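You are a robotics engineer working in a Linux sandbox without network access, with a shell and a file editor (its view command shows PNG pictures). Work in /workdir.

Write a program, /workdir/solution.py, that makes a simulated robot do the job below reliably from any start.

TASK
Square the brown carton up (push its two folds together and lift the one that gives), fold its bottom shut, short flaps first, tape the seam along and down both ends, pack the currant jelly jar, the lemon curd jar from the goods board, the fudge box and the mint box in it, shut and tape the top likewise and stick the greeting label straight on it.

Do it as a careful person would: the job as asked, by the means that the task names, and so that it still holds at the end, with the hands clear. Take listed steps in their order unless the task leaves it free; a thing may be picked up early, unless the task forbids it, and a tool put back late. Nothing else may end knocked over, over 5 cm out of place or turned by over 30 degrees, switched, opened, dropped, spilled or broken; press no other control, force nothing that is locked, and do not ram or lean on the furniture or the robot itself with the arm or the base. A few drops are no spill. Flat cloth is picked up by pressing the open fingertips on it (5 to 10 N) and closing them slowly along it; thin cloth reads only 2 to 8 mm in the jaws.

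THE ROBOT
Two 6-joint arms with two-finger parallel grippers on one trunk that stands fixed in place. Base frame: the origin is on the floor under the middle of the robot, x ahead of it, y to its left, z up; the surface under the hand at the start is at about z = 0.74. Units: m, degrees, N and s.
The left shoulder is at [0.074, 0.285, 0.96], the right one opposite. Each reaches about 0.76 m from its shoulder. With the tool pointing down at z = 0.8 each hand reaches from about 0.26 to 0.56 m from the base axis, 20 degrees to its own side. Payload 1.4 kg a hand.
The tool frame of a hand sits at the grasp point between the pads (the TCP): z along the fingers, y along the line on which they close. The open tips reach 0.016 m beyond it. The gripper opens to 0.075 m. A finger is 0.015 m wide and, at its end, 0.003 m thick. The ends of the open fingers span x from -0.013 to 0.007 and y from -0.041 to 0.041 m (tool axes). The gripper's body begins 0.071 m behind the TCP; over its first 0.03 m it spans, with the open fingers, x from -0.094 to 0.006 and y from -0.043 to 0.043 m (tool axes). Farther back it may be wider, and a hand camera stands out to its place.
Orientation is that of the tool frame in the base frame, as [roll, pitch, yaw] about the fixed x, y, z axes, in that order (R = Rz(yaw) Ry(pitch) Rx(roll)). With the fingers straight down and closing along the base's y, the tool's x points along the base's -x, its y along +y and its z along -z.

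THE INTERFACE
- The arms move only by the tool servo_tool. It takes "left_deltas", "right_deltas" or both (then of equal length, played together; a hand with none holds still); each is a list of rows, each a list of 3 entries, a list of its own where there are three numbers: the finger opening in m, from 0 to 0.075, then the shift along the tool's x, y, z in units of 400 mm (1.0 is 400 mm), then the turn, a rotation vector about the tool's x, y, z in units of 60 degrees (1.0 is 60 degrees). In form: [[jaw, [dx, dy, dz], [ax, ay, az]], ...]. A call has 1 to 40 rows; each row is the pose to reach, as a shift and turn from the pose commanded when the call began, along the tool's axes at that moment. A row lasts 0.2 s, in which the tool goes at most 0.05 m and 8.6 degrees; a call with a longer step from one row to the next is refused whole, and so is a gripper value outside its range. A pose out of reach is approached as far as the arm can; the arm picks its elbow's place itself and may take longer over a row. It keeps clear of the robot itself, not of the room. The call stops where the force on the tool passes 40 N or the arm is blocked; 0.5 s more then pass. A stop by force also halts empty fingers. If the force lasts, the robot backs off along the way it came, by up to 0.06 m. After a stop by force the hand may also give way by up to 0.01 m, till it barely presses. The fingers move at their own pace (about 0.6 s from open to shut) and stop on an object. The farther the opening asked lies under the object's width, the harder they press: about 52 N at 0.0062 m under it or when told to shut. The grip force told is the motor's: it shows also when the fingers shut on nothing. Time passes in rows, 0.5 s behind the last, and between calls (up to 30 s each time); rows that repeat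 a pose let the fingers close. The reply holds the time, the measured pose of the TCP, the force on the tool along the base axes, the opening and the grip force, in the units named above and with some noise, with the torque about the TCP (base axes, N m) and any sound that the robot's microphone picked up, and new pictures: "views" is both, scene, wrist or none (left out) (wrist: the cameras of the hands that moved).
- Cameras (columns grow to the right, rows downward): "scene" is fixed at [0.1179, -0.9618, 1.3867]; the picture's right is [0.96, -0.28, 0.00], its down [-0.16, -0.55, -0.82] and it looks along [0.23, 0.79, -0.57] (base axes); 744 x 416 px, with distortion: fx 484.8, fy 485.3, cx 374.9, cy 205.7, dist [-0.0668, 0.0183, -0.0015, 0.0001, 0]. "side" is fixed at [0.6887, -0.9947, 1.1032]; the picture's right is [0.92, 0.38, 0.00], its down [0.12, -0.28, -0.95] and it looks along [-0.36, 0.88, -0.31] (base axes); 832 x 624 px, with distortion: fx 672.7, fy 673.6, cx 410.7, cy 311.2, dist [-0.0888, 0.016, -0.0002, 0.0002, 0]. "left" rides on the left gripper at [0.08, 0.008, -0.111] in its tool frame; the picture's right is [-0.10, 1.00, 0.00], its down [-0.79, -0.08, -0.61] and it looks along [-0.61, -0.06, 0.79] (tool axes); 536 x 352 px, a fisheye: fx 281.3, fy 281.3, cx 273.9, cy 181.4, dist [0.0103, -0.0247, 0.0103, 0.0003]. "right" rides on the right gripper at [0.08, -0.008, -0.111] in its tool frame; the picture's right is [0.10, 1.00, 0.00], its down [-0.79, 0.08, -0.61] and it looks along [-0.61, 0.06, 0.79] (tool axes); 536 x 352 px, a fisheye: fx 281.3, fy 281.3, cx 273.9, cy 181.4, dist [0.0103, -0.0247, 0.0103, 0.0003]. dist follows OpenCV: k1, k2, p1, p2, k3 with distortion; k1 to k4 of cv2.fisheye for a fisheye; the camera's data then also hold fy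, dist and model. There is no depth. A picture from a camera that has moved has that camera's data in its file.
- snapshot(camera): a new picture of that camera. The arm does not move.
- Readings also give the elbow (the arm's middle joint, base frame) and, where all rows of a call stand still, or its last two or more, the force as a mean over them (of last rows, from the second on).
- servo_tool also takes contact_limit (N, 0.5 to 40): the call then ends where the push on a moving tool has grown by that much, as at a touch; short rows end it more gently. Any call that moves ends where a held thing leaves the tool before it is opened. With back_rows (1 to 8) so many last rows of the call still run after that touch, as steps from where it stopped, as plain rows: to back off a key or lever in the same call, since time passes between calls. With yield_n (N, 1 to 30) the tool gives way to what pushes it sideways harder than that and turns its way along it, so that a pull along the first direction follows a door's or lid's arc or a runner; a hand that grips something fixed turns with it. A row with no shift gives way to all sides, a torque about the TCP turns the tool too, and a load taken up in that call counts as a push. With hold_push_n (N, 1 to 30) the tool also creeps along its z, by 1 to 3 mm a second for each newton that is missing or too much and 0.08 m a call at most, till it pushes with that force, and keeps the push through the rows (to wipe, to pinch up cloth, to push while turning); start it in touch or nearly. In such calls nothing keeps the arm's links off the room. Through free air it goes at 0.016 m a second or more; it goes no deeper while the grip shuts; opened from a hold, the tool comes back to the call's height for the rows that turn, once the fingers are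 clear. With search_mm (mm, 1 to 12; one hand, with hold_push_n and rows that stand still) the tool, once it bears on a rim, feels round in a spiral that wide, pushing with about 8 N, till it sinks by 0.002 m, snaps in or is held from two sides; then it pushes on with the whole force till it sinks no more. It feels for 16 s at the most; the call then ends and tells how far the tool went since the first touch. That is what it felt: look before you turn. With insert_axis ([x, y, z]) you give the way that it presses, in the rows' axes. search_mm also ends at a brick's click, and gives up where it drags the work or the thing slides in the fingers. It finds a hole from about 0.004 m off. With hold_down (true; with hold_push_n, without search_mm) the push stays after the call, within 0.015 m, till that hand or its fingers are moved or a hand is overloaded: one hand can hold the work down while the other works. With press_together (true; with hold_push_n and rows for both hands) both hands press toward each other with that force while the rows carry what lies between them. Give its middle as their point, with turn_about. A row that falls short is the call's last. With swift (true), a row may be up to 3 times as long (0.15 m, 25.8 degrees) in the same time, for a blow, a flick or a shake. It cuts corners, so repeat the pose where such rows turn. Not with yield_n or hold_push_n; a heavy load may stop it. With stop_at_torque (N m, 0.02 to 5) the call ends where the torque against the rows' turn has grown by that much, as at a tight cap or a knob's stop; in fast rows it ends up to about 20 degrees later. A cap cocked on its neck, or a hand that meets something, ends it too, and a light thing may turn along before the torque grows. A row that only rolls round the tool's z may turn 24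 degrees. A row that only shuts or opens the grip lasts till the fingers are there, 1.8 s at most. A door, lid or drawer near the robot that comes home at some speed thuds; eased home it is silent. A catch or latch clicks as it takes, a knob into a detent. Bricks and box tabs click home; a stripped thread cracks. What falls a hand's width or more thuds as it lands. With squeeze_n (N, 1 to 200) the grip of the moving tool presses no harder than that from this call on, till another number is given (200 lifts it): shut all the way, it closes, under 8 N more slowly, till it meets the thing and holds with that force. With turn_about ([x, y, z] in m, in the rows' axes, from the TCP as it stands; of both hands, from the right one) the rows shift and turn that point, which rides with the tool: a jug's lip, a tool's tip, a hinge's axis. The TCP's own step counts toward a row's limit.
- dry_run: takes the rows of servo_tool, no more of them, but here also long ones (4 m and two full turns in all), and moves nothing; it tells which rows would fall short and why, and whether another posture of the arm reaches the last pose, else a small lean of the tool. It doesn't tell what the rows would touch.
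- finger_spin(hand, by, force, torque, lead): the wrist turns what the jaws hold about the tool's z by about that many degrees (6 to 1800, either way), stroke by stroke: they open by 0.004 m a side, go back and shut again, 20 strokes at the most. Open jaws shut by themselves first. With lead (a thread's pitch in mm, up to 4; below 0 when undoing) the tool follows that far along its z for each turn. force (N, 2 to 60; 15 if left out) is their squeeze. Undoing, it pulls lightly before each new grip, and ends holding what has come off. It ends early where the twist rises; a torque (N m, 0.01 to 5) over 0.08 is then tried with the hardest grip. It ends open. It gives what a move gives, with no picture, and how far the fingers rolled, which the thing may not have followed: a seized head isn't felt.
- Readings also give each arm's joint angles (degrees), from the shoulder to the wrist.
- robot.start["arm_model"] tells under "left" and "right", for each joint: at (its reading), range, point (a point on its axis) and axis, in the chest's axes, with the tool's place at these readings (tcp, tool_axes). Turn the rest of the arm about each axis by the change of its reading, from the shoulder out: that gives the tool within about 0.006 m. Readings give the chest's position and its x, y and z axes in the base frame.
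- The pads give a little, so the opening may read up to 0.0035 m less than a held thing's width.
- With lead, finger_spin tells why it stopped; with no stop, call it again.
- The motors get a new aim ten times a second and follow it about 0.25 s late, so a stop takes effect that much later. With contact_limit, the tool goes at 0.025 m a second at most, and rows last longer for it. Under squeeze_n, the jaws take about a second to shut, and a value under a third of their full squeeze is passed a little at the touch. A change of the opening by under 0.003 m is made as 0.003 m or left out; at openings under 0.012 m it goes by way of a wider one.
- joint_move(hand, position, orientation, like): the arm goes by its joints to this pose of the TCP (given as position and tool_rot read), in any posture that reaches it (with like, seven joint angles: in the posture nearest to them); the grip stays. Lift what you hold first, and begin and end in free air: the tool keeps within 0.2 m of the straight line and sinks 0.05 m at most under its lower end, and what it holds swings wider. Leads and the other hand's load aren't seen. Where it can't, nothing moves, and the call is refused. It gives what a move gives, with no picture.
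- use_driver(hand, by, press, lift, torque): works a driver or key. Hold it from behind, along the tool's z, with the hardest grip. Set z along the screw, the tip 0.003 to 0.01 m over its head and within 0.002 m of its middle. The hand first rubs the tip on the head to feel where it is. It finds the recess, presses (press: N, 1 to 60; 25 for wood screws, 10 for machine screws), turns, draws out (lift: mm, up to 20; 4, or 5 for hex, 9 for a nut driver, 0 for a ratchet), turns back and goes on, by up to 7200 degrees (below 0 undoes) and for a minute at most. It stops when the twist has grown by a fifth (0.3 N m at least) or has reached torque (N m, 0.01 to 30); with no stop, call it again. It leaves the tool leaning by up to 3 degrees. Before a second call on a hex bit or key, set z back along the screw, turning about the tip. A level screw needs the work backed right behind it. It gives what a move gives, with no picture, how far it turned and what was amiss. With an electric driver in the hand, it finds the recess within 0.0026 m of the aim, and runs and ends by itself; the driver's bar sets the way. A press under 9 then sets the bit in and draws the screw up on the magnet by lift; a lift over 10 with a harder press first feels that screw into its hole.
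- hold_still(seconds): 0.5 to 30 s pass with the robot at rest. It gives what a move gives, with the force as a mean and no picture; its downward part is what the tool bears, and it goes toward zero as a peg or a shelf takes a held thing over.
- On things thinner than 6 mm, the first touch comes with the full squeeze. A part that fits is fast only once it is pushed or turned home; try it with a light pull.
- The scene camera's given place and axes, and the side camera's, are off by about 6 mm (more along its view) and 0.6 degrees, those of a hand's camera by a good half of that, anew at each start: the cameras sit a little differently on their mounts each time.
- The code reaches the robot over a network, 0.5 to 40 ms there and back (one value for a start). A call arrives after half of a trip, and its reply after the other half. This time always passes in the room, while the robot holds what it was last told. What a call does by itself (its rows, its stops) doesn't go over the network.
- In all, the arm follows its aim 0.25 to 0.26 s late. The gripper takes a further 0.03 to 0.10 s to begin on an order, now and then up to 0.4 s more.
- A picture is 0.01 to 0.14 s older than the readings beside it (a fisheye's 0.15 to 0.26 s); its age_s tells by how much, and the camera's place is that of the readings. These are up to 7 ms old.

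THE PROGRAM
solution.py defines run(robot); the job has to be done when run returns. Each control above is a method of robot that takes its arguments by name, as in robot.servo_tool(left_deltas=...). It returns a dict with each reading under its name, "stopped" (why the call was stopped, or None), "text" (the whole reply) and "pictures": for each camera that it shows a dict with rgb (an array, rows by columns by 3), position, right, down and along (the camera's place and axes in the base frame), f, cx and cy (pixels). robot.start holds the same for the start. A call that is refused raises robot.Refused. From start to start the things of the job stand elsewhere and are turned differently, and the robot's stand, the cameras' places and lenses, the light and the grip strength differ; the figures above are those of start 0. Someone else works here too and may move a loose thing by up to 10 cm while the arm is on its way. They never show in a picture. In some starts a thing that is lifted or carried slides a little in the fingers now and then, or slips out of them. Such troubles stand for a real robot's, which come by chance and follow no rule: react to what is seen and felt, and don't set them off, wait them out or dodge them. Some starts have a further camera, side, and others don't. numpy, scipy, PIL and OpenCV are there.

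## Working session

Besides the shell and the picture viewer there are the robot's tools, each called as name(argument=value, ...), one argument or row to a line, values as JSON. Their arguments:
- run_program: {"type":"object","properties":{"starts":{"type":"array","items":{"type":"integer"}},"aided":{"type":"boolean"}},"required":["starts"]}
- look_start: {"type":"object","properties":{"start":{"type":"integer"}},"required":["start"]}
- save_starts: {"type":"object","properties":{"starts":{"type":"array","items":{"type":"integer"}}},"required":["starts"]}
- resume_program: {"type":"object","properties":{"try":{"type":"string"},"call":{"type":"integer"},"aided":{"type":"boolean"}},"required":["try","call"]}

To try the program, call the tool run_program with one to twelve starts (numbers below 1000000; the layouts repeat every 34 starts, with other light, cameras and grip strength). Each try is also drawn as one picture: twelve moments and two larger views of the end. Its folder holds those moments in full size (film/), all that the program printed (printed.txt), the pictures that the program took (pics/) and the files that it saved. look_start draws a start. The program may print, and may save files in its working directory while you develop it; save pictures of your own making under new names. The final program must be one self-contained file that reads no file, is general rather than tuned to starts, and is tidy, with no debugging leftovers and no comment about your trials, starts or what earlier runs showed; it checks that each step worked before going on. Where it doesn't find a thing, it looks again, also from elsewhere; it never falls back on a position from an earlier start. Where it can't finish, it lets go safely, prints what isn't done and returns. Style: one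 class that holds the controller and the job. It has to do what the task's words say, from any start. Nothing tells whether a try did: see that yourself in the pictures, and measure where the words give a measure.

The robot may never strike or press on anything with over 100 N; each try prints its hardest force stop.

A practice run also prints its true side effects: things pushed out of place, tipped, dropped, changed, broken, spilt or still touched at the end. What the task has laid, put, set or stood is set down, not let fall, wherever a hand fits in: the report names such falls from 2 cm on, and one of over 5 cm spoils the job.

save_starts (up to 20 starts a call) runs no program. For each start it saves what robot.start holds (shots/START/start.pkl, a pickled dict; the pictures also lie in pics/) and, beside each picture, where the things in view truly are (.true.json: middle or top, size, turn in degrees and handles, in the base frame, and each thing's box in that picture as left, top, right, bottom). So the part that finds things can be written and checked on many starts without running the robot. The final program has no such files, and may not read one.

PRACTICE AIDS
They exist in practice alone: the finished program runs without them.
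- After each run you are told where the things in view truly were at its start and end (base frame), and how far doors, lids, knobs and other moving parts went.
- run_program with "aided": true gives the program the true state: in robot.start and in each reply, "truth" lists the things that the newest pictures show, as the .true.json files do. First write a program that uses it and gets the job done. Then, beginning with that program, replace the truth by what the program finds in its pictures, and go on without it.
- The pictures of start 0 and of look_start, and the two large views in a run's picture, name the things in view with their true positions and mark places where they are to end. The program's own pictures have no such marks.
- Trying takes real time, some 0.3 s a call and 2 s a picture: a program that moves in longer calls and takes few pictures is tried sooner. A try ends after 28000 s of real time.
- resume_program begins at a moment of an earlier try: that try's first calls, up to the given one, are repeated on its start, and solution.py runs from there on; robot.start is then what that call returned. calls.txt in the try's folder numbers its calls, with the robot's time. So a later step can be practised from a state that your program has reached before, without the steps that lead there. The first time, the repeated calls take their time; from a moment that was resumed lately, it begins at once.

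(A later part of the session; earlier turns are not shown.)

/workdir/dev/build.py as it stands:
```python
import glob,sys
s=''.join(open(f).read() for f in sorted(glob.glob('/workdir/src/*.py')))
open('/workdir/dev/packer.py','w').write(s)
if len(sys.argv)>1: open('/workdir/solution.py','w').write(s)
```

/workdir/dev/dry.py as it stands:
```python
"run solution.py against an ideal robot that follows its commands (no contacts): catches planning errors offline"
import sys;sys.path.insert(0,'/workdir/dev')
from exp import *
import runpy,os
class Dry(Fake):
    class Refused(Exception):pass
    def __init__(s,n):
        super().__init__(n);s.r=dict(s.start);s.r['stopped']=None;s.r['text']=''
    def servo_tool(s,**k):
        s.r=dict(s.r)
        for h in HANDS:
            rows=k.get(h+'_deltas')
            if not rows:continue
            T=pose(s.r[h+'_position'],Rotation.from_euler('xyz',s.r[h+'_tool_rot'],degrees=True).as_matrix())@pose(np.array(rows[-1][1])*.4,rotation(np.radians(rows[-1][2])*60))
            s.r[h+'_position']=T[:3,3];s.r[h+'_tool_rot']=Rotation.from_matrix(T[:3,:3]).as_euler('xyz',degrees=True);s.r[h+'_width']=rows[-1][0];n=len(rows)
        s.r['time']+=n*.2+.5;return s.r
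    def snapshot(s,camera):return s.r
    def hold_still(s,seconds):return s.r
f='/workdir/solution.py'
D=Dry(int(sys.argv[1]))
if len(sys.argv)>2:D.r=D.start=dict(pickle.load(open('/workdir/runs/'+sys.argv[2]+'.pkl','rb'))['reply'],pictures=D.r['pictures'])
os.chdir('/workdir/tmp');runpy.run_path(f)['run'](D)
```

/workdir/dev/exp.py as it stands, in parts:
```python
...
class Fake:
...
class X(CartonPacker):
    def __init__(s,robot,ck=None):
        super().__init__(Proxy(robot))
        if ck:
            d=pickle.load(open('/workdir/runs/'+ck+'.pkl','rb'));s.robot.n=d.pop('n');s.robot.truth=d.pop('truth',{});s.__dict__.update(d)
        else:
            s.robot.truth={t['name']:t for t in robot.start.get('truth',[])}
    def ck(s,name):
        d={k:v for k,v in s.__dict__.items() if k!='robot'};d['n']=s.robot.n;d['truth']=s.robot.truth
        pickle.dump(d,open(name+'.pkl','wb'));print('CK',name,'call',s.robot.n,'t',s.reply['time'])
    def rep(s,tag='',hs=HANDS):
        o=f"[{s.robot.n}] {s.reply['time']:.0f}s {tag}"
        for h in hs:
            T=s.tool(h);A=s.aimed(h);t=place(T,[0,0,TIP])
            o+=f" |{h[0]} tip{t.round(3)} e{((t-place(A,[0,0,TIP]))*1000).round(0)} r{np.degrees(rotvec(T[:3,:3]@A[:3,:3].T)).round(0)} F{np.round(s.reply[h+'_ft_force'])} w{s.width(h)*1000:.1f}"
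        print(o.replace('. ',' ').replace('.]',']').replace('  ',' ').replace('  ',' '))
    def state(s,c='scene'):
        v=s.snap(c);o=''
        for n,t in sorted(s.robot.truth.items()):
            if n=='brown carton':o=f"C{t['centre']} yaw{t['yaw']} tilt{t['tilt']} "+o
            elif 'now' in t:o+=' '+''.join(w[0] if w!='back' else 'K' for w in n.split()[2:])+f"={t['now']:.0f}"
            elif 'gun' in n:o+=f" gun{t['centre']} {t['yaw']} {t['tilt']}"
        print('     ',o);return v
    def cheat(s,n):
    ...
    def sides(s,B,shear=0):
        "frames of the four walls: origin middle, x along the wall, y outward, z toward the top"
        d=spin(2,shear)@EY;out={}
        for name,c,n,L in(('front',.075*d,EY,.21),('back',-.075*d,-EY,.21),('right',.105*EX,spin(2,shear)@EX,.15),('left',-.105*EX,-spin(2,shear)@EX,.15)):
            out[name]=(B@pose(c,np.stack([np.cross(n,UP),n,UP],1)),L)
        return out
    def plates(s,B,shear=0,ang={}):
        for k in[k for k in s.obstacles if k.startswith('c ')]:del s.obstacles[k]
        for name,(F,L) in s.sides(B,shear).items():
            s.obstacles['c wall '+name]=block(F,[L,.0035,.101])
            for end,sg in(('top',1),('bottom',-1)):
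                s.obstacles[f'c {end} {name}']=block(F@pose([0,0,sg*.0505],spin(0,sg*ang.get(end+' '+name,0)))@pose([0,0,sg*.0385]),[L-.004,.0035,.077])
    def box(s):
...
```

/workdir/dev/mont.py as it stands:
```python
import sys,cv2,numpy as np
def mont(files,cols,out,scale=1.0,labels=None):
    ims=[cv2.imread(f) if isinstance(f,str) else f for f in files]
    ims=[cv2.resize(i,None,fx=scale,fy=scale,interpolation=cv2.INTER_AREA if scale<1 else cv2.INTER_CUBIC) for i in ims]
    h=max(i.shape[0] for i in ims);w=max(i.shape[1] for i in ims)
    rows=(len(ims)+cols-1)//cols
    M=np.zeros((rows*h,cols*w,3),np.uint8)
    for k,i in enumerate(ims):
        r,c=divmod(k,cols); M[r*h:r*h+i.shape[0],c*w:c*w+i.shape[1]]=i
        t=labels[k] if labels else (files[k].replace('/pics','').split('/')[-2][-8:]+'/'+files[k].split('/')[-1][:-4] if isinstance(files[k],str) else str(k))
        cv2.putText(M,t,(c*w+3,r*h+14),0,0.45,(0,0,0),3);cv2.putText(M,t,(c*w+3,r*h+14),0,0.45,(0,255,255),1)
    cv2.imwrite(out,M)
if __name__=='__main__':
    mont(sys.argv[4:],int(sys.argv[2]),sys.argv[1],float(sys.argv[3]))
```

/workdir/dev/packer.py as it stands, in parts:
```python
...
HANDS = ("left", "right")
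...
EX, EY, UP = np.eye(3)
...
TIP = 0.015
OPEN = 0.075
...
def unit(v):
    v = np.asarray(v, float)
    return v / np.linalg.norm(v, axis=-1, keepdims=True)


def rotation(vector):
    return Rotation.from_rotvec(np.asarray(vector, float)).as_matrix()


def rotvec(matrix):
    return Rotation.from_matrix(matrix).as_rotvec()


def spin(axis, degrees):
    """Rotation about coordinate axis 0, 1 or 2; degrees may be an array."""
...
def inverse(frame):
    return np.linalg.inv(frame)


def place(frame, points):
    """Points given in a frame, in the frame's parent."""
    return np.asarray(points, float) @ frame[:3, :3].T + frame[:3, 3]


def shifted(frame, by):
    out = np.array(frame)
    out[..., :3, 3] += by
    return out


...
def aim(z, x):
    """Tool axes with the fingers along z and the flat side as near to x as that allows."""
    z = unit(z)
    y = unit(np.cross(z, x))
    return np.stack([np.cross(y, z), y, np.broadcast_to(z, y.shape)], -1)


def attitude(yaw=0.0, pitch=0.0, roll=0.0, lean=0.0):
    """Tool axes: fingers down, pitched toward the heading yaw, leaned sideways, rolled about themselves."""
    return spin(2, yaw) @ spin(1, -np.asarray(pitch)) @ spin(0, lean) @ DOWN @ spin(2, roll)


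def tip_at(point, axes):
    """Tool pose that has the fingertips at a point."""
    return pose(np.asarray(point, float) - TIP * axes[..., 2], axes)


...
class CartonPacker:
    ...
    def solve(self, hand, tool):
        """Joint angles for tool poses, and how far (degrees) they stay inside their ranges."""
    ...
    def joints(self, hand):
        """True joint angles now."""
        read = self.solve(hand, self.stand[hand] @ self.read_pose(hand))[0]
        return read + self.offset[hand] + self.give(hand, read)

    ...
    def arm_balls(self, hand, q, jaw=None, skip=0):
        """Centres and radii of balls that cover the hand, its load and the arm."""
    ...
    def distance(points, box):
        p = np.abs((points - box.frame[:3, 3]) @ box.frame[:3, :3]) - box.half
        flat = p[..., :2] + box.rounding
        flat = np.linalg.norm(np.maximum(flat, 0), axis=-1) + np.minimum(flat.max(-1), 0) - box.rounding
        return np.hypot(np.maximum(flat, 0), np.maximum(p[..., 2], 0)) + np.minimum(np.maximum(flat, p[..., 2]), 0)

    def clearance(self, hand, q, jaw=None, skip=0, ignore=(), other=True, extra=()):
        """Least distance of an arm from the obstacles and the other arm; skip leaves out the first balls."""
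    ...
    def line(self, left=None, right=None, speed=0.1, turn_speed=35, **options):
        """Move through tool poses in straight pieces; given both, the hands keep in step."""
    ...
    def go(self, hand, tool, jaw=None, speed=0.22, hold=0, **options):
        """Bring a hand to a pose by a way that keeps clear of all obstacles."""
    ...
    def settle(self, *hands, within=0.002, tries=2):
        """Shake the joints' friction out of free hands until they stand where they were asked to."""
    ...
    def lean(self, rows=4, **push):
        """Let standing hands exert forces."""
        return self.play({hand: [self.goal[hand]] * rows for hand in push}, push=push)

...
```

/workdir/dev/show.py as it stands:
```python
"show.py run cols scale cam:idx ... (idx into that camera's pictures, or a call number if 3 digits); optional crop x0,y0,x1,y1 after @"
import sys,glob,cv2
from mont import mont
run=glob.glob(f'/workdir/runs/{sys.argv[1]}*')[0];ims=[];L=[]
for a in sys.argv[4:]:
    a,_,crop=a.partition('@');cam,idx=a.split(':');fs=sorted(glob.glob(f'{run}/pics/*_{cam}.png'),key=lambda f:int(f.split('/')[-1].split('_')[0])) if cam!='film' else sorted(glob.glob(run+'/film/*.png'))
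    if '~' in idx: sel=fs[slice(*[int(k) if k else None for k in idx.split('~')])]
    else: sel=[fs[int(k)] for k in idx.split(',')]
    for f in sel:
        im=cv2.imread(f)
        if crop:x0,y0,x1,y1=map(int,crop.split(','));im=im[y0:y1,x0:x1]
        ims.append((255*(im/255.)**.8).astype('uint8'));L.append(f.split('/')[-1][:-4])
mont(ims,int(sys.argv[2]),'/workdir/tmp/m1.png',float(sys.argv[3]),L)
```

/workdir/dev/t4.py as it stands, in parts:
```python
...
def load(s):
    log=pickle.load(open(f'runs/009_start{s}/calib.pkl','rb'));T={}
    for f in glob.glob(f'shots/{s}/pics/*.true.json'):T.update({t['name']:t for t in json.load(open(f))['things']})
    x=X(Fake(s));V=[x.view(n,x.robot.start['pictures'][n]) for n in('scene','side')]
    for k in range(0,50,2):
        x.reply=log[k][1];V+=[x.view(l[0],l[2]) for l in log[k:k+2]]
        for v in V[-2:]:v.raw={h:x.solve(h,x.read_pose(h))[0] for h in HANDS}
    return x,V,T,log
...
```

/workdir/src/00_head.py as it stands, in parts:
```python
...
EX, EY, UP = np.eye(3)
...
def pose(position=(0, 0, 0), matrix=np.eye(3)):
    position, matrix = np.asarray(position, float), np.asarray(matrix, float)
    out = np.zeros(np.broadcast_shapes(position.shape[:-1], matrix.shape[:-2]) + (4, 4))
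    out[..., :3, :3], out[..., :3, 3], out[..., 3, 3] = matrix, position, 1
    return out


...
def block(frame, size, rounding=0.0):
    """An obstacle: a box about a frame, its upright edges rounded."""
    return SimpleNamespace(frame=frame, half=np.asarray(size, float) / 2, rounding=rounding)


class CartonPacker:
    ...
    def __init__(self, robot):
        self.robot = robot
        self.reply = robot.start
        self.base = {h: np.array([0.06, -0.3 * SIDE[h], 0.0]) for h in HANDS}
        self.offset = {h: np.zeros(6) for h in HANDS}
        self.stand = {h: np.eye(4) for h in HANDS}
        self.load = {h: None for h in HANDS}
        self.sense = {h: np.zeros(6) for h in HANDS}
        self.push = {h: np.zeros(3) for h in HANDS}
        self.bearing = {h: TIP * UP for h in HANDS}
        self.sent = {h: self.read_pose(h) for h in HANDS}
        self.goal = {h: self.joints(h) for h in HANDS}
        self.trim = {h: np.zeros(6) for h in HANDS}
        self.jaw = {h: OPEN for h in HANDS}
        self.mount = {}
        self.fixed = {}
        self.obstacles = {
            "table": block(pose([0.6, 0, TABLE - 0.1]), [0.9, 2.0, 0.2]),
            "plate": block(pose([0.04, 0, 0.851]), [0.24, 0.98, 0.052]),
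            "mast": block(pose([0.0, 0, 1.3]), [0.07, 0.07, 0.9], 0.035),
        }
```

```bash
cd /workdir; python3 - <<'E'
s=open('src/00_head.py').read()
s=s.replace('''"plate": block(pose([0.04, 0, 0.851]), [0.24, 0.98, 0.052]),''','''"plate": block(pose([0.04, 0, 0.851]), [0.264, 1.0, 0.076]),
            "left shoulder": block(pose(self.base["left"] + 0.92 * UP), [0.15, 0.15, 0.16], 0.075),
            "right shoulder": block(pose(self.base["right"] + 0.92 * UP), [0.15, 0.15, 0.16], 0.075),''')
open('src/00_head.py','w').write(s)
E
cat > dev/t11.py <<'E'
import sys,re;sys.path.insert(0,'/workdir/dev')
from exp import *
b=X(Fake(3));D=pickle.load(open('runs/030_start3/dry.pkl','rb'))
rows=[];free=[]
for h,Q,t in D:
    m=re.search(r'\(row (\d+): ([^;]*); short by ([\d.]+) m',t)
    k=int(m.group(1))-1 if m else 39
    c,r=b.arm_balls(h,Q[k],.075);ds={n:b.distance(c,b.obstacles[n])-r for n in b.obstacles if n!='table'}
    n=min(ds,key=lambda n:ds[n].min());i=np.argmin(ds[n])
    (rows if m and 'body' in m.group(2) else free if not m else []).append((round(ds[n][i]*1e3),n,int(i-len(c)),c[i].round(3),np.degrees(Q[k]).round(),h))
for r in sorted(rows,key=lambda r:-r[0])[:12]:print(r)
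for r in sorted(free,key=lambda r:r[0])[:8]:print(r)
print(b.clearance('right',b.joints('right'),other=False))
E
python3 dev/t11.py
```

```text
(30, 'right shoulder', -10, array([ 0.097, -0.261,  1.05 ]), array([ 48.,  -5., 133.,  79., 136.,  20.]), 'right')
(28, 'plate', -59, array([0.183, 0.311, 0.918]), array([-36., -20., 136.,  71.,  57.,  -3.]), 'left')
(24, 'right shoulder', -39, array([ 0.167, -0.279,  0.943]), array([ 34.,  -8., 139.,  72., 139.,   7.]), 'right')
(14, 'plate', -59, array([0.151, 0.338, 0.906]), array([-52., -11., 135.,  78.,  58., -24.]), 'left')
(10, 'plate', -10, array([0.178, 0.136, 0.783]), array([ 45.,  41., 121.,  43., 145.,  69.]), 'left')
(9, 'plate', -37, array([0.186, 0.312, 0.8  ]), array([-38.,  41., 143.,  25.,  59.,  86.]), 'left')
(4, 'plate', -10, array([0.182, 0.19 , 0.791]), array([ 23.,  29., 141.,  19., 131.,  59.]), 'left')
(2, 'plate', -34, array([ 0.182, -0.209,  0.806]), array([ 10.,  74., 113.,  75.,  34.,  71.]), 'right')
(0, 'plate', -58, array([ 0.169, -0.004,  0.809]), array([41., 61., 93., 70., 43., 90.]), 'right')
(0, 'plate', -10, array([ 0.178, -0.147,  0.794]), array([ 20.,  42., 150., -44.,  62.,  45.]), 'right')
(-1, 'plate', -40, array([ 0.169, -0.337,  0.804]), array([-40.,  60., 123.,  62.,  43.,   3.]), 'right')
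(-2, 'plate', -32, array([ 0.163, -0.39 ,  0.805]), array([-13.,  23., 152.,  15., 101.,  85.]), 'right')
(-31, 'plate', -10, array([0.135, 0.113, 0.878]), array([ 73.,  28., 109.,  -8., 120.,  42.]), 'right')
(-31, 'plate', -10, array([0.102, 0.134, 0.878]), array([ 55.,  30., 126.,  50., 122.,  51.]), 'left')
(-30, 'plate', -32, array([ 0.115, -0.121,  0.869]), array([ 80.,   0., 143.,  63., 120., -85.]), 'right')
(-29, 'plate', -10, array([ 0.154, -0.365,  0.88 ]), array([-35., -31., 156.,  54.,  19., -87.]), 'right')
(-29, 'plate', -10, array([0.159, 0.189, 0.88 ]), array([ 55.,  35., 124.,  47., 158.,  31.]), 'left')
(-28, 'plate', -40, array([ 0.134, -0.461,  0.831]), array([-95.,  39., 135.,  30.,  33.,  51.]), 'right')
(-27, 'plate', -3, array([ 0.195, -0.007,  0.867]), array([ 65., 100.,  51., -65., 165., -72.]), 'right')
(-27, 'plate', -6, array([ 0.067, -0.472,  0.897]), array([-88.,  39., 165., -84.,  19., -88.]), 'right')
0.049309841395641645
```

```bash
cd /workdir; python3 - <<'E'
s=open('dev/exp.py').read()
s=s.replace("s.robot.truth=d.pop('truth',{});s.__dict__.update(d)","s.robot.truth=d.pop('truth',{});d['obstacles'].update(s.obstacles);s.__dict__.update(d)")
open('dev/exp.py','w').write(s)
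E
cat > dev/t10.py <<'E'
import sys;sys.path.insert(0,'/workdir/dev')
from exp import *
b=X(Fake(3));b.cheat(3)
def opts(B,hand,flap):
   F,L=b.sides(B,12)[flap]
   g=[(s,th,fl) for s in np.linspace(-L/2+.02,L/2-.02,7) for th in range(-70,71,10) for fl in(1,-1)]
   G=inverse(B)@F@np.array([pose([s,0,-.113],aim(np.cos(np.radians(th))*UP+np.sin(np.radians(th))*EX,fl*EX)) for s,th,fl in g])
   T0=B@G;q,m=b.solve(hand,np.stack([shifted(T0,-.04*T0[:,:3,2]),T0],1));m=m.min(1);k=np.flatnonzero(m>0)
   if not len(k):return [],G[k],k
   c=b.clearance(hand,q[k],other=False,jaw=.03,ignore=['c bottom '+flap]).min(1)
   return [g[i] for i in k],G[k],np.minimum(m[k],c*1e3)
for cx in(.40,.47,.54):
 for yaw in range(-180,-29,15):
  u=spin(2,yaw)[:,0];w=np.cross(UP,u);B=pose([cx,-.2,.74+.076],np.stack([u,-UP,w],1));b.plates(B,12);o=f'{cx} {yaw:5d}'
  st=[];dr=[];an=[]
  for hand in HANDS:
   for flap in('back','left','right'):
    g,G,v=opts(B,hand,flap)
    if not len(g):continue
    i=np.argmax(v);st.append((round(v[i]),hand[0],flap,np.round(g[i],2).tolist()))
    for fy in range(0,360,30):
     E=pose([.44,-.17,.74+.128],spin(2,fy)@spin(0,180));m2=np.minimum(v,b.solve(hand,np.stack([E@G,shifted(E@G,.02*UP)],1))[1].min(1));i=np.argmax(m2)
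     (dr if fy%180==0 else an).append((round(m2[i]),hand[0],flap,np.round(g[i],2).tolist(),fy))
  print(o,'start',max(st),'direct',max(dr),'any',max(an))
E
python3 dev/t10.py | tr -d "'"
```

```text
0.4  -180 start (20, r, right, [-0.02, -60.0, 1.0]) direct (20, r, right, [-0.02, -60.0, 1.0], 180) any (20, r, right, [-0.02, -60.0, 1.0], 150)
0.4  -165 start (15, r, right, [-0.02, -60.0, 1.0]) direct (15, r, right, [-0.02, -60.0, 1.0], 180) any (15, r, right, [-0.02, -60.0, 1.0], 150)
0.4  -150 start (11, r, left, [-0.02, 60.0, -1.0]) direct (11, r, left, [-0.02, 60.0, -1.0], 180) any (11, r, left, [-0.02, 60.0, -1.0], 150)
0.4  -135 start (30, r, left, [0.0, 50.0, -1.0]) direct (20, r, left, [0.02, 60.0, -1.0], 180) any (30, r, left, [0.0, 50.0, -1.0], 150)
0.4  -120 start (24, r, left, [0.0, 50.0, -1.0]) direct (20, r, left, [0.02, 60.0, -1.0], 180) any (24, r, left, [0.0, 50.0, -1.0], 150)
0.4  -105 start (6, r, left, [0.0, 70.0, -1.0]) direct (6, r, left, [0.0, 70.0, -1.0], 180) any (6, r, left, [0.0, 70.0, -1.0], 150)
0.4   -90 start (-3, r, right, [0.05, -70.0, -1.0]) direct (-3, r, right, [0.05, -70.0, -1.0], 180) any (-3, r, right, [0.05, -70.0, -1.0], 60)
0.4   -75 start (-3, r, right, [0.05, -70.0, -1.0]) direct (-3, r, right, [0.05, -70.0, -1.0], 180) any (-3, r, right, [0.05, -70.0, -1.0], 60)
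0.4   -60 start (3, r, right, [0.0, -20.0, -1.0]) direct (1, r, right, [0.0, -20.0, -1.0], 180) any (3, r, right, [0.0, -20.0, -1.0], 210)
0.4   -45 start (11, r, right, [0.04, -30.0, 1.0]) direct (11, r, right, [0.04, -30.0, 1.0], 180) any (11, r, right, [0.04, -30.0, 1.0], 150)
0.4   -30 start (25, r, right, [0.0, -40.0, 1.0]) direct (25, r, right, [0.0, -40.0, 1.0], 180) any (25, r, right, [0.0, -40.0, 1.0], 150)
0.47  -180 start (17, r, right, [-0.02, -60.0, 1.0]) direct (17, r, right, [-0.02, -60.0, 1.0], 180) any (17, r, right, [-0.02, -60.0, 1.0], 150)
0.47  -165 start (25, r, right, [-0.02, -50.0, 1.0]) direct (25, r, right, [-0.02, -50.0, 1.0], 180) any (25, r, right, [-0.02, -50.0, 1.0], 150)
0.47  -150 start (28, r, right, [-0.02, -50.0, 1.0]) direct (28, r, right, [-0.02, -50.0, 1.0], 180) any (28, r, right, [-0.02, -50.0, 1.0], 150)
0.47  -135 start (15, r, right, [-0.02, -60.0, 1.0]) direct (15, r, right, [-0.02, -60.0, 1.0], 180) any (15, r, right, [-0.02, -60.0, 1.0], 150)
0.47  -120 start (28, r, left, [0.0, 40.0, -1.0]) direct (20, r, left, [0.02, 60.0, -1.0], 180) any (28, r, left, [0.0, 40.0, -1.0], 150)
0.47  -105 start (11, r, left, [0.04, 50.0, -1.0]) direct (11, r, left, [0.04, 50.0, -1.0], 180) any (11, r, left, [0.04, 50.0, -1.0], 150)
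0.47   -90 start (3, r, left, [0.0, 20.0, 1.0]) direct (2, l, left, [-0.04, 60.0, -1.0], 0) any (3, r, left, [0.0, 20.0, 1.0], 60)
0.47   -75 start (3, l, left, [0.04, 60.0, -1.0]) direct (3, l, left, [0.04, 60.0, -1.0], 0) any (3, l, left, [0.04, 60.0, -1.0], 30)
0.47   -60 start (8, r, right, [0.02, -10.0, -1.0]) direct (1, r, right, [0.0, -20.0, -1.0], 180) any (7, r, right, [0.02, -10.0, -1.0], 210)
0.47   -45 start (3, r, right, [0.0, -20.0, -1.0]) direct (1, r, right, [0.0, -20.0, -1.0], 180) any (3, r, right, [0.0, -20.0, -1.0], 210)
0.47   -30 start (18, r, right, [0.02, -30.0, 1.0]) direct (18, r, right, [0.02, -30.0, 1.0], 180) any (18, r, right, [0.02, -30.0, 1.0], 150)
0.54  -180 start (14, l, back, [0.03, 10.0, -1.0]) direct (11, r, right, [-0.02, -70.0, 1.0], 180) any (14, l, back, [0.0, 50.0, -1.0], 120)
0.54  -165 start (24, r, right, [-0.02, -60.0, 1.0]) direct (22, r, right, [-0.02, -50.0, 1.0], 180) any (24, r, right, [-0.02, -60.0, 1.0], 150)
0.54  -150 start (31, r, right, [-0.02, -50.0, 1.0]) direct (31, r, right, [-0.02, -50.0, 1.0], 180) any (31, r, right, [-0.02, -50.0, 1.0], 150)
0.54  -135 start (32, r, right, [-0.02, -50.0, 1.0]) direct (32, r, right, [-0.02, -50.0, 1.0], 180) any (32, r, right, [-0.02, -50.0, 1.0], 150)
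0.54  -120 start (17, r, left, [-0.02, 50.0, -1.0]) direct (17, r, left, [-0.02, 50.0, -1.0], 180) any (17, r, left, [-0.02, 50.0, -1.0], 150)
0.54  -105 start (18, l, back, [-0.06, -30.0, -1.0]) direct (13, l, back, [0.0, -60.0, 1.0], 0) any (13, l, back, [0.0, -60.0, 1.0], 330)
0.54   -90 start (18, l, back, [-0.06, -40.0, -1.0]) direct (13, l, back, [0.0, -60.0, 1.0], 0) any (13, l, back, [0.0, -60.0, 1.0], 330)
0.54   -75 start (18, l, back, [-0.06, -40.0, -1.0]) direct (8, l, back, [0.0, -70.0, 1.0], 0) any (8, l, back, [0.0, -70.0, 1.0], 330)
0.54   -60 start (8, r, right, [0.02, -10.0, -1.0]) direct (8, l, back, [0.0, -70.0, 1.0], 0) any (8, l, back, [0.0, -70.0, 1.0], 330)
0.54   -45 start (8, r, left, [0.0, 20.0, 1.0]) direct (1, r, right, [0.0, -20.0, -1.0], 180) any (8, r, left, [0.0, 20.0, 1.0], 60)
0.54   -30 start (11, r, right, [0.04, -40.0, 1.0]) direct (11, r, right, [0.04, -40.0, 1.0], 180) any (11, r, right, [0.04, -40.0, 1.0], 150)
```

```bash
cd /workdir; cat >> dev/exp.py <<'E'
    def lathe_plan(s,Bs,right,left,at=0.0,verbose=True):
        "two-hand pinch along carton poses; returns worth, tool paths and contact normals"
        S=s.sides(np.eye(4),s.shear);keep=dict(s.obstacles);K=len(Bs);t=np.linspace(0,1,K)
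        for k in[k for k in s.obstacles if k.startswith('c ')]:del s.obstacles[k]
        solid=[[block(B@F,[L,.0035,.256]) for F,L in S.values()] for B in Bs]
        FR,FL=S[right][0],S[left][0]
        g=np.array(np.meshgrid(np.arange(0,360,15),np.arange(-50,51,12.5),np.arange(-50,51,12.5),indexing='ij')).reshape(3,-1)
        beta=g[1][:,None]+(g[2]-g[1])[:,None]*t
        R=spin(1,g[0])[:,None]@spin(0,90)@spin(1,beta)
        pt=np.stack([np.where(beta>0,-.005,.006)*np.minimum(abs(beta)/10,1),0*beta,0*beta+TIP],-1)
        TR=np.array(Bs)@FR@pose([0,.00175,at]-np.einsum('okij,okj->oki',R,pt),R)
        def pick(hand,T,jaw,cost):
            q,m=s.solve(hand,T);m=m.min(1)-500*(np.abs(np.diff(q,axis=1)).max((1,2))>1.5);k=np.argsort(cost-np.minimum(m,20))[:300]
            c=np.min([s.clearance(hand,q[k,j],jaw=jaw,skip=6,other=False,extra=solid[j]) for j in range(K)],0)*1e3
            c2=np.min([s.clearance(hand,q[k,j],jaw=jaw,skip=14,other=False,extra=solid[j]) for j in range(K)],0)*1e3
            v=np.minimum.reduce([m[k],c2,c*3+6,c*0+20])-cost[k];i=np.argmax(v);return k[i],v[i],m[k[i]],c[i],c2[i]
        i,*vr=pick('right',TR,.075,.03*abs(g[1]-g[2])+.01*(abs(g[1])+abs(g[2])))
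        nL=np.array([(B@FL)[:3,1] for B in Bs]);pL=np.array([place(B@FL,[0,.00175,at]) for B in Bs])
        h=np.array(np.meshgrid(np.arange(-120,1,15),np.arange(30,91,10),np.arange(-180,180,30),[0,1],indexing='ij')).reshape(4,-1)
        hd=np.unwrap(np.arctan2(nL[:,1],nL[:,0]));RL=attitude(h[0][:,None]+h[3][:,None]*np.degrees(hd-hd[0]),h[1][:,None]+0*t,h[2][:,None]+0*t)
        TL=tip_at(pL+.003*nL,RL);cost=8*(1+np.einsum('oki,ki->ok',RL[...,2],nL).max(1))
        j,*vl=pick('left',TL,0,cost);s.obstacles=keep
        if verbose:print('lathe R',g[:,i],np.round(vr),'L',h[:,j],np.round(vl))
        return min(vr[0],vl[0]),TL[j],TR[i],pL,np.array([place(B@FR,[0,.00175,at]) for B in Bs])
    def turnpath(s,B0,axis,angle,yaw,xy,top,z1,K=7):
        "lift, turn about a carton axis while yawing, set down"
        out=[B0]
        for t in np.linspace(0,1,K):
            R=spin(2,yaw*t)@B0[:3,:3]@rotation(np.radians(angle*t)*np.array(axis));c=B0[:3,3]+(np.r_[xy,0]-B0[:3,3])*t
            low=(np.abs(R[2])*[.115,.077,.128]).sum();out.append(pose([c[0],c[1],max(.74+low+top,0)],R))
        return out+[pose(np.r_[xy,z1],R)]
E
cat > dev/t12.py <<'E'
import sys;sys.path.insert(0,'/workdir/dev')
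from exp import *
b=X(Fake(3));b.cheat(3);b.shear=12
for cx,yaw in((.478,-87),(.40,-90),(.55,-90),(.45,-60),(.45,-120)):
  u=spin(2,yaw)[:,0];w=np.cross(UP,u);B=pose([cx,-.174,.74+.076],np.stack([u,-UP,w],1));print(cx,yaw)
  for fy in(-90,-120,-150,-180):
    Bs=b.turnpath(B,EX,-90,fy-yaw,[.43,-.17],.02,.868);print(fy,Bs[-1][2,2].round(),end=' ');b.lathe_plan(Bs,'right','left')
E
time python3 dev/t12.py
```

```text
0.478 -87
-90 -1.0 lathe R [240.   37.5  37.5] [-8. -7. -0. -0.] L [-60  60 -60   1] [18. 40. 19. 20.]
-120 -1.0 lathe R [ 30.  -50.  -37.5] [ 5.  7. 12. 12.] L [-45  60 -30   1] [11. 29. 13. 14.]
-150 -1.0 lathe R [  0. -50. -50.] [-9. -8. 19. 19.] L [-15  80 -90   1] [-7. 16. -1. -1.]
-180 -1.0 lathe R [240.  50.  50.] [-28.  12. -11. -11.] L [-105   90   60    0] [-38.  -4. -12. -12.]
0.4 -90
-90 -1.0 lathe R [240.   37.5  37.5] [-8. -7. -0. -0.] L [-75  60 -60   1] [19. 31. 17. 21.]
-120 -1.0 lathe R [ 30.  -50.  -37.5] [ 5.  7. 12. 12.] L [-45  60 -30   1] [12. 31. 12. 16.]
-150 -1.0 lathe R [  0. -50. -50.] [-9. -8. 19. 19.] L [-90  80 -60   0] [-4. 15.  2.  2.]
-180 -1.0 lathe R [240.  50.  50.] [-28.   5. -11. -11.] L [-90  80 120   0] [-38. -18. -12. -12.]
0.55 -90
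-90 -1.0 lathe R [240.   37.5  37.5] [-8. -7. -0. -0.] L [-45  60 -30   1] [13. 58. 12. 16.]
-120 -1.0 lathe R [ 30.  -50.  -37.5] [ 5.  7. 12. 12.] L [-45  60 -30   1] [12. 31. 12. 16.]
-150 -1.0 lathe R [180.  50.  50.] [-12. -10.  -6.  -6.] L [ -90   80 -120    0] [ 4. 10.  7.  9.]
-180 -1.0 lathe R [240.  50.  50.] [-28.  12. -11. -11.] L [ -90   70 -150    0] [-35. -22. -10. -10.]
0.45 -60
-90 -1.0 lathe R [ 45. -50. -50.] [-19. -18.  -8.  -8.] L [-45  70 -60   1] [19. 23. 20. 21.]
-120 -1.0 lathe R [ 30. -50. -50.] [-19. -18.   5.   5.] L [-75  70 -60   0] [14. 34. 14. 18.]
-150 -1.0 lathe R [195.  50.  50.] [-25. -24.  -8.  -8.] L [-90  80 -60   0] [-0. 14.  5.  5.]
-180 -1.0 lathe R [225.  50.  50.] [-41. -40. -12. -12.] L [-105   80   90    0] [-31. -20. -10. -10.]
0.45 -120
-90 -1.0 lathe R [ 30.  -50.  -12.5] [-19. -18.  12.  12.] L [-90  70  60   0] [13. 23. 10. 14.]
-120 -1.0 lathe R [ 30.  -50.  -37.5] [ 4.  5. 12. 12.] L [-90  70 -90   0] [ 9. 19. 11. 11.]
-150 -1.0 lathe R [180.  50.  50.] [-12. -10.  -6.  -6.] L [-90  80 -90   0] [-5. 13.  0.  0.]
-180 -1.0 lathe R [225.  50.  50.] [-30.   1. -12. -12.] L [-105   90   60    0] [-41.  -3. -13. -13.]
real	0m23.133s
user	0m23.034s
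sys	0m0.247s
```

```bash
cd /workdir; python3 - <<'E'
s=open('dev/exp.py').read()
s=s.replace("def lathe_plan(s,Bs,right,left,at=0.0,verbose=True):","def lathe_plan(s,Bs,right,left,at=0.0,verbose=True,drv='left',tail='right'):")
s=s.replace("pick('right',TR","pick(drv,TR").replace("pick('left',TL","pick(tail,TL").replace("np.arange(-120,1,15),np.arange(30,91,10)","np.arange(0,181,15),np.arange(30,91,10)")
open('dev/exp.py','w').write(s)
E
cat > dev/t12.py <<'E'
import sys;sys.path.insert(0,'/workdir/dev')
from exp import *
b=X(Fake(3));b.cheat(3);b.shear=12
for cx,yaw in((.478,-87),(.40,-90),(.55,-90),(.45,-60),(.45,-120)):
  u=spin(2,yaw)[:,0];w=np.cross(UP,u);B=pose([cx,-.174,.74+.076],np.stack([u,-UP,w],1));print(cx,yaw)
  for fy in(-60,-90,-120):
    Bs=b.turnpath(B,EX,-90,fy-yaw,[.43,-.17],.02,.868);print(fy,Bs[-1][2,2].round(),end=' ');b.lathe_plan(Bs,'left','right')
b.shear=0
for cx in(.38,.44,.5):
 for sg in(1,-1):
  B=pose([cx,-.17,.868],spin(2,180)@spin(0,180));Bs=b.turnpath(B,EY,180*sg,0,[cx,-.17],.02,.795,9);print(cx,sg,end=' ');b.lathe_plan(Bs,'front','back')
E
time python3 dev/t12.py
```

```text
0.478 -87
-60 -1.0 lathe R [ 0.  37.5 12.5] [7. 9. 6. 9.] L [  75   60 -180    0] [16. 18. 22. 26.]
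-90 -1.0 lathe R [285.  25.  25.] [ 4. 15.  4.  4.] L [ 75  50 120   0] [17. 27. 17. 21.]
-120 -1.0 lathe R [ 15.   25.  -37.5] [-7. -4. -2. -2.] L [ 75  50 150   0] [17. 28. 18. 22.]
0.4 -90
-60 -1.0 lathe R [270.   12.5  12.5] [13. 13. 13. 13.] L [  75   60 -180    0] [16. 18. 22. 26.]
-90 -1.0 lathe R [270.   12.5  25. ] [10. 13. 11. 11.] L [  75   60 -180    0] [17. 20. 23. 26.]
-120 -1.0 lathe R [ 45.   0. -50.] [ 0. 12.  2.  2.] L [  75   60 -180    0] [18. 21. 23. 26.]
0.55 -90
-60 -1.0 lathe R [315.  25.  25.] [15. 24. 11. 15.] L [60 60 60  0] [17. 20. 14. 20.]
-90 -1.0 lathe R [285.  25.  25.] [10. 15. 10. 10.] L [60 60 60  1] [17. 20. 14. 21.]
-120 -1.0 lathe R [  0.   12.5 -37.5] [-23.  -5.  -9.  -9.] L [ 75  50 150   0] [17. 28. 18. 23.]
0.45 -60
-60 -1.0 lathe R [315.  25.  25.] [20. 24. 11. 23.] L [  75   60 -180    0] [10. 18. 13. 14.]
-90 -1.0 lathe R [345.   12.5 -12.5] [ 8.  9. 11. 11.] L [  75   60 -180    0] [10. 18. 13. 14.]
-120 -1.0 lathe R [ 15.   12.5 -50. ] [ 9. 13. 11. 11.] L [ 75  60 150   0] [14. 18. 14. 21.]
0.45 -120
-60 -1.0 lathe R [330.  25.  25.] [12. 14. 11. 12.] L [  75   60 -180    0] [16. 18. 22. 26.]
-90 -1.0 lathe R [105. -25. -50.] [ 6.  8. 11. 11.] L [45 60 60  0] [18. 24. 12. 22.]
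-120 -1.0 lathe R [ 60.  -12.5 -50. ] [-73. -71. -19. -19.] L [45 60 90  0] [18. 23. 18. 28.]
0.38 1 lathe R [225.   37.5 -50. ] [-7. -3. -0. -0.] L [  75   50 -180    0] [18. 28. 24. 28.]
0.38 -1 lathe R [30.   0.  37.5] [-18.  -9.  -7.  -7.] L [  75   50 -180    0] [18. 28. 24. 28.]
0.44 1 lathe R [255.   0. -50.] [-14. -10.  -6.  -6.] L [60 60 30  1] [18. 21. 13. 24.]
0.44 -1 lathe R [ 60. -50.  25.] [-9. -6. -4. -4.] L [60 60 30  1] [18. 21. 13. 24.]
0.5 1 lathe R [270.  -12.5 -50. ] [-34.  -9. -13. -13.] L [60 60 60  1] [18. 21. 19. 28.]
0.5 -1 lathe R [15.  0. 50.] [-30.  -5. -11. -11.] L [60 60 60  1] [18. 21. 19. 28.]
real	0m29.160s
user	0m28.978s
sys	0m0.316s
```

```bash
cd /workdir; cat > dev/t12.py <<'E'
import sys;sys.path.insert(0,'/workdir/dev')
from exp import *
b=X(Fake(3));b.cheat(3)
b.shear=0
for cx,cy in((.38,-.2),(.44,-.2),(.5,-.2),(.44,-.26)):
 for y0,y1 in((0,0),(0,30),(30,30)):
  for sg in(1,-1):
   B=pose([cx,cy,.868],spin(2,180+y0)@spin(0,180));Bs=b.turnpath(B,EY,180*sg,y1-y0,[cx,cy],.02,.795,9);print(cx,cy,y0,y1,sg,end=' ');r=b.lathe_plan(Bs,'front','back',at=.035)
   if cx==.44 and cy==-.2 and y1==0:print(np.degrees(b.solve('left',r[2])[0]).round()[::2])
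E
time python3 dev/t12.py | cut -c1-75
```

```text
0.38 -0.2 0 0 1 lathe R [210.   12.5 -25. ] [-0.  1.  6.  6.] L [  75   50 
0.38 -0.2 0 0 -1 lathe R [ 30.  -25.   12.5] [3. 4. 6. 6.] L [  75   60 -18
0.38 -0.2 0 30 1 lathe R [180.   0.  25.] [-1. -0. -0. -0.] L [  75   60 -1
0.38 -0.2 0 30 -1 lathe R [345.  25. -25.] [-3. -1.  3.  3.] L [  75   60 -
0.38 -0.2 30 30 1 lathe R [210.  50.   0.] [-29.  -8. -11. -11.] L [  75   
0.38 -0.2 30 30 -1 lathe R [345.  25. -25.] [0. 2. 3. 3.] L [  75   60 -180
0.44 -0.2 0 0 1 lathe R [165.   12.5  12.5] [-2. -0. -1. -1.] L [  75   60 
[[  38.   71.  107.  -93.   50. -101.]
 [  39.   51.  119.  -78.   52.  -83.]
 [  38.   37.  118.  -52.   47.  -47.]
 [  34.   37.  102.  -26.   34.  -10.]
 [  30.   49.   81.  -19.   21.   34.]
 [  28.   76.   70.  -45.   16.   66.]]
0.44 -0.2 0 0 -1 lathe R [ 30.  -37.5  37.5] [-2.  7.  1.  1.] L [  75   50
[[ 36.  55. 112. -58.  71. 109.]
 [ 31.  58. 103. -67.  54.  95.]
 [ 28.  64.  85. -67.  34.  60.]
 [ 29.  49.  86. -30.  29.  -5.]
 [ 38.  31. 103. -22.  54. -53.]
 [ 48.  48. 117. -56.  81. -68.]]
0.44 -0.2 0 30 1 lathe R [165.   12.5  12.5] [-0. -0.  0.  0.] L [  75   60
0.44 -0.2 0 30 -1 lathe R [345.   12.5 -12.5] [1. 3. 2. 2.] L [  75   60 -1
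0.44 -0.2 30 30 1 lathe R [165.  -12.5  12.5] [2. 3. 3. 3.] L [  75   60 -1
0.44 -0.2 30 30 -1 lathe R [345.  25. -25.] [ 9. 12. 11. 11.] L [  75   60 
0.5 -0.2 0 0 1 lathe R [225.   37.5 -37.5] [-3. -0. -0. -0.] L [  75   50 -
0.5 -0.2 0 0 -1 lathe R [ 45.  -37.5  12.5] [-4.  0. -2. -2.] L [60 60 30  
0.5 -0.2 0 30 1 lathe R [195.   12.5 -12.5] [-2. 11. -1. -1.] L [45 60 30  
0.5 -0.2 0 30 -1 lathe R [ 30.  -50.   37.5] [0. 8. 4. 4.] L [  75   60 -18
0.5 -0.2 30 30 1 lathe R [195.  25. -25.] [ 9. 11. 11. 12.] L [  75   60 -1
0.5 -0.2 30 30 -1 lathe R [ 15. -25.  25.] [ 9. 11. 11. 12.] L [  75   60 -
0.44 -0.26 0 0 1 lathe R [195.   25.  -37.5] [12. 15. 11. 14.] L [60 50 90 
0.44 -0.26 0 0 -1 lathe R [ 15.  -37.5  25. ] [12. 15. 11. 14.] L [60 50 90
0.44 -0.26 0 30 1 lathe R [180.   12.5  12.5] [14. 14. 16. 16.] L [ 60  60 
0.44 -0.26 0 30 -1 lathe R [345.   12.5 -25. ] [ 6. 11.  8.  8.] L [60 60 6
0.44 -0.26 30 30 1 lathe R [165. -25.  25.] [10. 12. 11. 15.] L [60 60 60  
0.44 -0.26 30 30 -1 lathe R [345.  25. -25.] [10. 13. 11. 12.] L [60 60 30 
real	0m41.623s
user	0m41.472s
sys	0m0.344s
```

```bash
cd /workdir; cat >> dev/exp.py <<'E'
    def lathe(s,Bs,a,c,at=0.0,F=4,cam='side'):
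        v,TR,TL,pR,pL=s.lathe_plan(Bs,a,c,at);n=unit(pL-pR)
        s.go('left',shifted(TL[0],.015*n[0]),OPEN);s.go('right',shifted(TR[0],-.015*n[0]),0);s.settle(*HANDS)
        s.line(TL[0],TR[0],speed=.02);s.lean(left=-F*n[0],right=F*n[0]);s.rep('pinch');s.state(cam);s.ck('pinch')
        for i,j in((1,2),(2,4),(4,len(Bs)-3),(len(Bs)-3,len(Bs)-1),(len(Bs)-1,len(Bs))):
            if j<=i:continue
            s.line(TL[i:j],TR[i:j],speed=.04,turn_speed=20,push={'left':-F*n[i:j]+.7*UP,'right':F*n[i:j]+.7*UP});s.rep(j);s.state(cam)
            s.box();print('   want',Bs[j-1][:3,3].round(3),np.degrees(rotvec(s.B[:3,:3]@Bs[j-1][:3,:3].T)).round())
        s.lean(left=0*UP,right=0*UP);s.line(shifted(TL[-1],.025*n[-1]),shifted(TR[-1],-.025*n[-1]),speed=.04);s.state(cam);s.box()
E
cat > solution.py <<'E'
import sys;sys.path.insert(0,'/workdir/dev')
from exp import *
def run(robot):
    b=X(robot,'028_start3/p1');del b.obstacles['c'];b.box()
    Bs=b.turnpath(b.B,EX,-90,5,[.45,-.22],.02,.867)
    b.lathe(Bs,'left','right');b.ck('p3a')
E
time python3 dev/dry.py 3 028_start3/p1 | grep -v "^  *C\[\|^box\|want" | cut -c1-250
```

```text
lathe R [285.  25.  25.] [ 7. 20.  8.  8.] L [  75   60 -180    1] [16. 18. 22. 26.]
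[53] 85s pinch |l tip[ 0.467 -0.085 0.823] e[-10 -20 7] r[-1 -1 -4] F[ 5 -3 2] w75.0 |r tip[ 0.478 -0.272 0.818] e[-5 12 3] r[1 1 1] F[-2 2 -0] w0.0
CK pinch call 54 t 84.50000000000001
[55] 86s 2 |l tip[ 0.466 -0.085 0.855] e[-11 -20 18] r[-2 -2 -4] F[ 5 -3 2] w75.0 |r tip[ 0.478 -0.271 0.843] e[-4 13 7] r[2 1 1] F[-2 2 -0] w0.0
[57] 88s 4 |l tip[ 0.46 -0.102 0.914] e[ -3 -22 26] r[-4 -3 -4] F[ 5 -3 2] w75.0 |r tip[ 0.472 -0.288 0.897] e[-5 11 7] r[2 1 1] F[-2 2 -0] w0.0
[59] 90s 6 |l tip[ 0.449 -0.115 0.919] e[ -1 -19 14] r[-3 -2 -3] F[ 5 -3 2] w75.0 |r tip[ 0.465 -0.302 0.916] e[-5 11 7] r[2 1 1] F[-2 2 -0] w0.0
[61] 92s 8 |l tip[ 0.435 -0.126 0.893] e[ 0 -14 9] r[-2 -2 -2] F[ 5 -3 2] w75.0 |r tip[ 0.46 -0.319 0.89 ] e[-4 10 2] r[2 1 1] F[-2 2 -0] w0.0
[63] 93s 9 |l tip[ 0.434 -0.125 0.868] e[ -1 -13 6] r[-2 -2 -2] F[ 5 -3 2] w75.0 |r tip[ 0.457 -0.318 0.866] e[-6 11 -1] r[2 1 1] F[-2 2 -0] w0.0
CK p3a call 67 t 95.59999999999998
real	0m3.253s
user	0m3.347s
sys	0m0.101s
```

resume_program(
  try="028_start3",
  call=47,
  aided=true,
)

```text
start 3: the program ran to its end; ended at 95 s after 18 calls; force stops 0; side effects: visit carton left is still touched; picture: runs/031_start3/film.png
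truly, at the start (base frame, m): brown carton middle [0.469, -0.156, 0.742], turned -86.0 degrees; currant jelly jar middle [0.5, 0.061, 0.784], turned 170.0 degrees; brown carton inside top [0.425, -0.159, 0.818], turned -86.0 degrees; lemon curd jar middle [0.411, 0.077, 0.784], turned 170.0 degrees; fudge box middle [0.516, 0.155, 0.769], turned 170.0 degrees; mint box middle [0.427, 0.17, 0.769], turned 170.0 degrees; greeting label middle [0.71, 0.081, 0.815], turned -79.0 degrees; brown carton left bottom flap middle [0.382, -0.132, 0.748], turned to 0.0 degrees (shut 90.0, open 0.0); brown carton front bottom flap middle [0.38, -0.162, 0.742], turned to 0.0 degrees (shut 90.0, open 0.0); brown carton left wall middle [0.467, -0.126, 0.748], turned to 2.0 degrees (shut 90.0, open 0.0); brown carton back bottom flap middle [0.391, -0.312, 0.751], turned to 0.0 degrees (shut 90.0, open 0.0); brown carton right bottom flap middle [0.397, -0.341, 0.744], turned to -0.0 degrees (shut 90.0, open 0.0); brown carton left top flap middle [0.552, -0.12, 0.748], turned to 0.0 degrees (shut 90.0, open 0.0); goods board middle [0.463, 0.115, 0.744], turned 170.0 degrees; brown carton back wall middle [0.479, -0.305, 0.751], turned to 178.0 degrees (shut 90.0, open 0.0); brown carton front top flap middle [0.558, -0.15, 0.742], turned to 0.0 degrees (shut 90.0, open 0.0)
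truly, at the end (base frame, m): brown carton middle [0.46, -0.103, 0.742], turned -81.0 degrees; currant jelly jar middle [0.5, 0.061, 0.784], turned 170.0 degrees; brown carton inside top [0.416, -0.11, 0.818], turned -81.0 degrees; lemon curd jar middle [0.411, 0.077, 0.784], turned 170.0 degrees; fudge box middle [0.516, 0.155, 0.769], turned 170.0 degrees; mint box middle [0.427, 0.17, 0.769], turned 170.0 degrees; greeting label middle [0.71, 0.081, 0.815], turned -79.0 degrees; brown carton left wall middle [0.451, -0.048, 0.8], turned to 47.6 degrees (shut 90.0, open 0.0); brown carton left bottom flap middle [0.367, -0.061, 0.8], turned to 0.2 degrees (shut 90.0, open 0.0); brown carton back wall middle [0.475, -0.203, 0.856], turned to 132.4 degrees (shut 90.0, open 0.0); brown carton right wall middle [0.484, -0.259, 0.798], turned to 47.6 degrees (shut 90.0, open 0.0); brown carton left top flap middle [0.535, -0.035, 0.8], turned to 0.0 degrees (shut 90.0, open 0.0); brown carton right bottom flap middle [0.4, -0.271, 0.798], turned to 1.3 degrees (shut 90.0, open 0.0); brown carton back bottom flap middle [0.387, -0.217, 0.857], turned to -0.8 degrees (shut 90.0, open 0.0); brown carton front bottom flap middle [0.372, -0.117, 0.742], turned to 0.0 degrees (shut 90.0, open 0.0); brown carton back top flap middle [0.563, -0.19, 0.856], turned to 0.0 degrees (shut 90.0, open 0.0)
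truly, parts that move: brown carton left bottom flap turns from 90 (shut) to 0 (open) degrees: 0 at the start, 0 to 0.2 on the way, 0.2 at the end; brown carton front bottom flap turns from 90 (shut) to 0 (open) degrees: 0 at the start, -0.1 to 0 on the way, 0 at the end; brown carton left wall turns from 90 (shut) to 0 (open) degrees: 2 at the start, 2 to 76.7 on the way, 47.6 at the end; brown carton back bottom flap turns from 90 (shut) to 0 (open) degrees: 0 at the start, -0.9 to 0 on the way, -0.8 at the end; brown carton right bottom flap turns from 90 (shut) to 0 (open) degrees: -0 at the start, -0 to 1.5 on the way, 1.3 at the end; brown carton left top flap turns from 90 (shut) to 0 (open) degrees: 0 at the start, 0 to 0 on the way, 0 at the end; brown carton back wall turns from 90 (shut) to 0 (open) degrees: 178 at the start, 103.3 to 178 on the way, 132.4 at the end; brown carton front top flap turns from 90 (shut) to 0 (open) degrees: 0 at the start, 0 to 0.5 on the way, 0.5 at the end
 25.  25.] [ 7. 20.  8.  8.] L [  75   60 -180    1] [16. 18. 22. 26.]
[51] 83s pinch |l tip[ 0.47 -0.076 0.821] e[ -7 -11 5] r[-1 -0 -2] F[-3 3 2] w74.6 |r tip[ 0.478 -0.278 0.812] e[-4 6 -4] r[0 1 0] F[-2 -2 -0] w0.0
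      C[0.475, -0.164, 0.77] yaw-85.0 tilt16  Kw=119 fbf=-0 ftf=0 lbf=0 ltf=0 lw=61 rbf=1 rtf=-0 rw=61
CK pinch call 52 t 83.2
[53] 84s 2 |l tip[ 0.469 -0.077 0.842] e[ -7 -12 5] r[-1 -0 -3] F[ 1 -0 -4] w74.6 |r tip[ 0.478 -0.276 0.835] e[-4 8 -1] r[1 2 0] F[ 2 -3 -2] w0.0
      C[0.475, -0.16, 0.777] yaw-82.0 tilt18  Kbf=-1 Kw=121 fbf=-0 lbf=0 ltf=0 lw=59 rbf=1 rtf=-0 rw=59
box [ 0.481 -0.177  0.852] x [ 0.13 -0.95  0.3 ] z [ 0.99  0.12 -0.05] shear 31.3 res 0.0044
   want [ 0.478 -0.174  0.837] [-17.   1.   4.]
[55] 87s 4 |l tip[ 0.46 -0.099 0.906] e[ -4 -18 17] r[-3 -3 -3] F[-1 0 -2] w74.6 |r tip[ 0.472 -0.291 0.889] e[-4 8 -1] r[1 1 1] F[ 5 -4 -3] w0.0
      C[0.48, -0.149, 0.77] yaw-80.0 tilt16  Kbf=-1 Ktf=0 Kw=123 lbf=0 ltf=0 lw=57 rbf=1 rtf=-0 rw=57
box [ 0.484 -0.17   0.844] x [ 0.17 -0.95  0.27] z [ 0.98  0.18 -0.  ] shear 33.1 res 0.0042
   want [ 0.468 -0.19   0.891] [-11. -31.  10.]
[57] 89s 6 |l tip[ 0.448 -0.114 0.925] e[ -2 -18 20] r[-4 -3 -3] F[-5 3 -0] w74.6 |r tip[ 0.464 -0.302 0.909] e[-6 12 -0] r[2 2 1] F[ 4 -3 -2] w0.0
      C[0.463, -0.129, 0.742] yaw-81.0 tilt0  Kbf=-1 Ktf=0 Kw=112 lbf=0 ltf=0 lw=68 rbf=1 rtf=-0 rw=68
box [ 0.467 -0.157  0.813] x [ 0.15 -0.99 -0.01] z [0.99 0.15 0.  ] shear 22.4 res 0.0047
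   want [ 0.459 -0.205  0.909] [  8. -59.   2.]
[59] 91s 8 |l tip[ 0.435 -0.126 0.9 ] e[ -1 -14 16] r[-3 -3 -2] F[-5 2 -1] w74.6 |r tip[ 0.46 -0.318 0.893] e[-4 11 5] r[2 1 1] F[-2 3 1] w0.0
      C[0.463, -0.129, 0.742] yaw-81.0 tilt0  Kbf=-1 Ktf=0 Kw=112 lbf=0 ltf=0 lw=68 rbf=1 rtf=-0 rw=68
box [ 0.467 -0.157  0.813] x [ 0.15 -0.99 -0.01] z [0.99 0.15 0.  ] shear 22.5 res 0.0049
   want [ 0.45  -0.22   0.888] [ 13. -89.   1.]
[61] 92s 9 |l tip[ 0.437 -0.128 0.885] e[ 2 -16 23] r[-4 -4 -2] F[ 1 -0 2] w74.6 |r tip[ 0.46 -0.318 0.873] e[-3 10 6] r[2 1 1] F[ 0 -0 2] w0.0
      C[0.463, -0.125, 0.742] yaw-81.0 tilt0  Kbf=-1 Ktf=0 Kw=124 lbf=0 ltf=0 lw=56 rbf=1 rtf=-0 rw=56
box [ 0.469 -0.166  0.806] x [ 0.15 -0.99 -0.01] z [ 0.99  0.15 -0.  ] shear 33.7 res 0.0042
   want [ 0.45  -0.22   0.867] [ 13. -89.   1.]
      C[0.46, -0.103, 0.742] yaw-81.0 tilt0  Kbf=-1 Ktf=0 Kw=132 fbf=0 lbf=0 ltf=0 lw=48 rbf=1 rw=48
box [ 0.468 -0.153  0.799] x [ 0.16 -0.99 -0.  ] z [0.99 0.16 0.01] shear 42.4 res 0.004
CK p3a call 65 t 95.3
```

```bash
cd /workdir/dev; rm ../tmp/m1.png; python3 show.py 031 4 .5 side:-7,-6,-5,-4,-3,-2,-1
```

```text
(no output)
```

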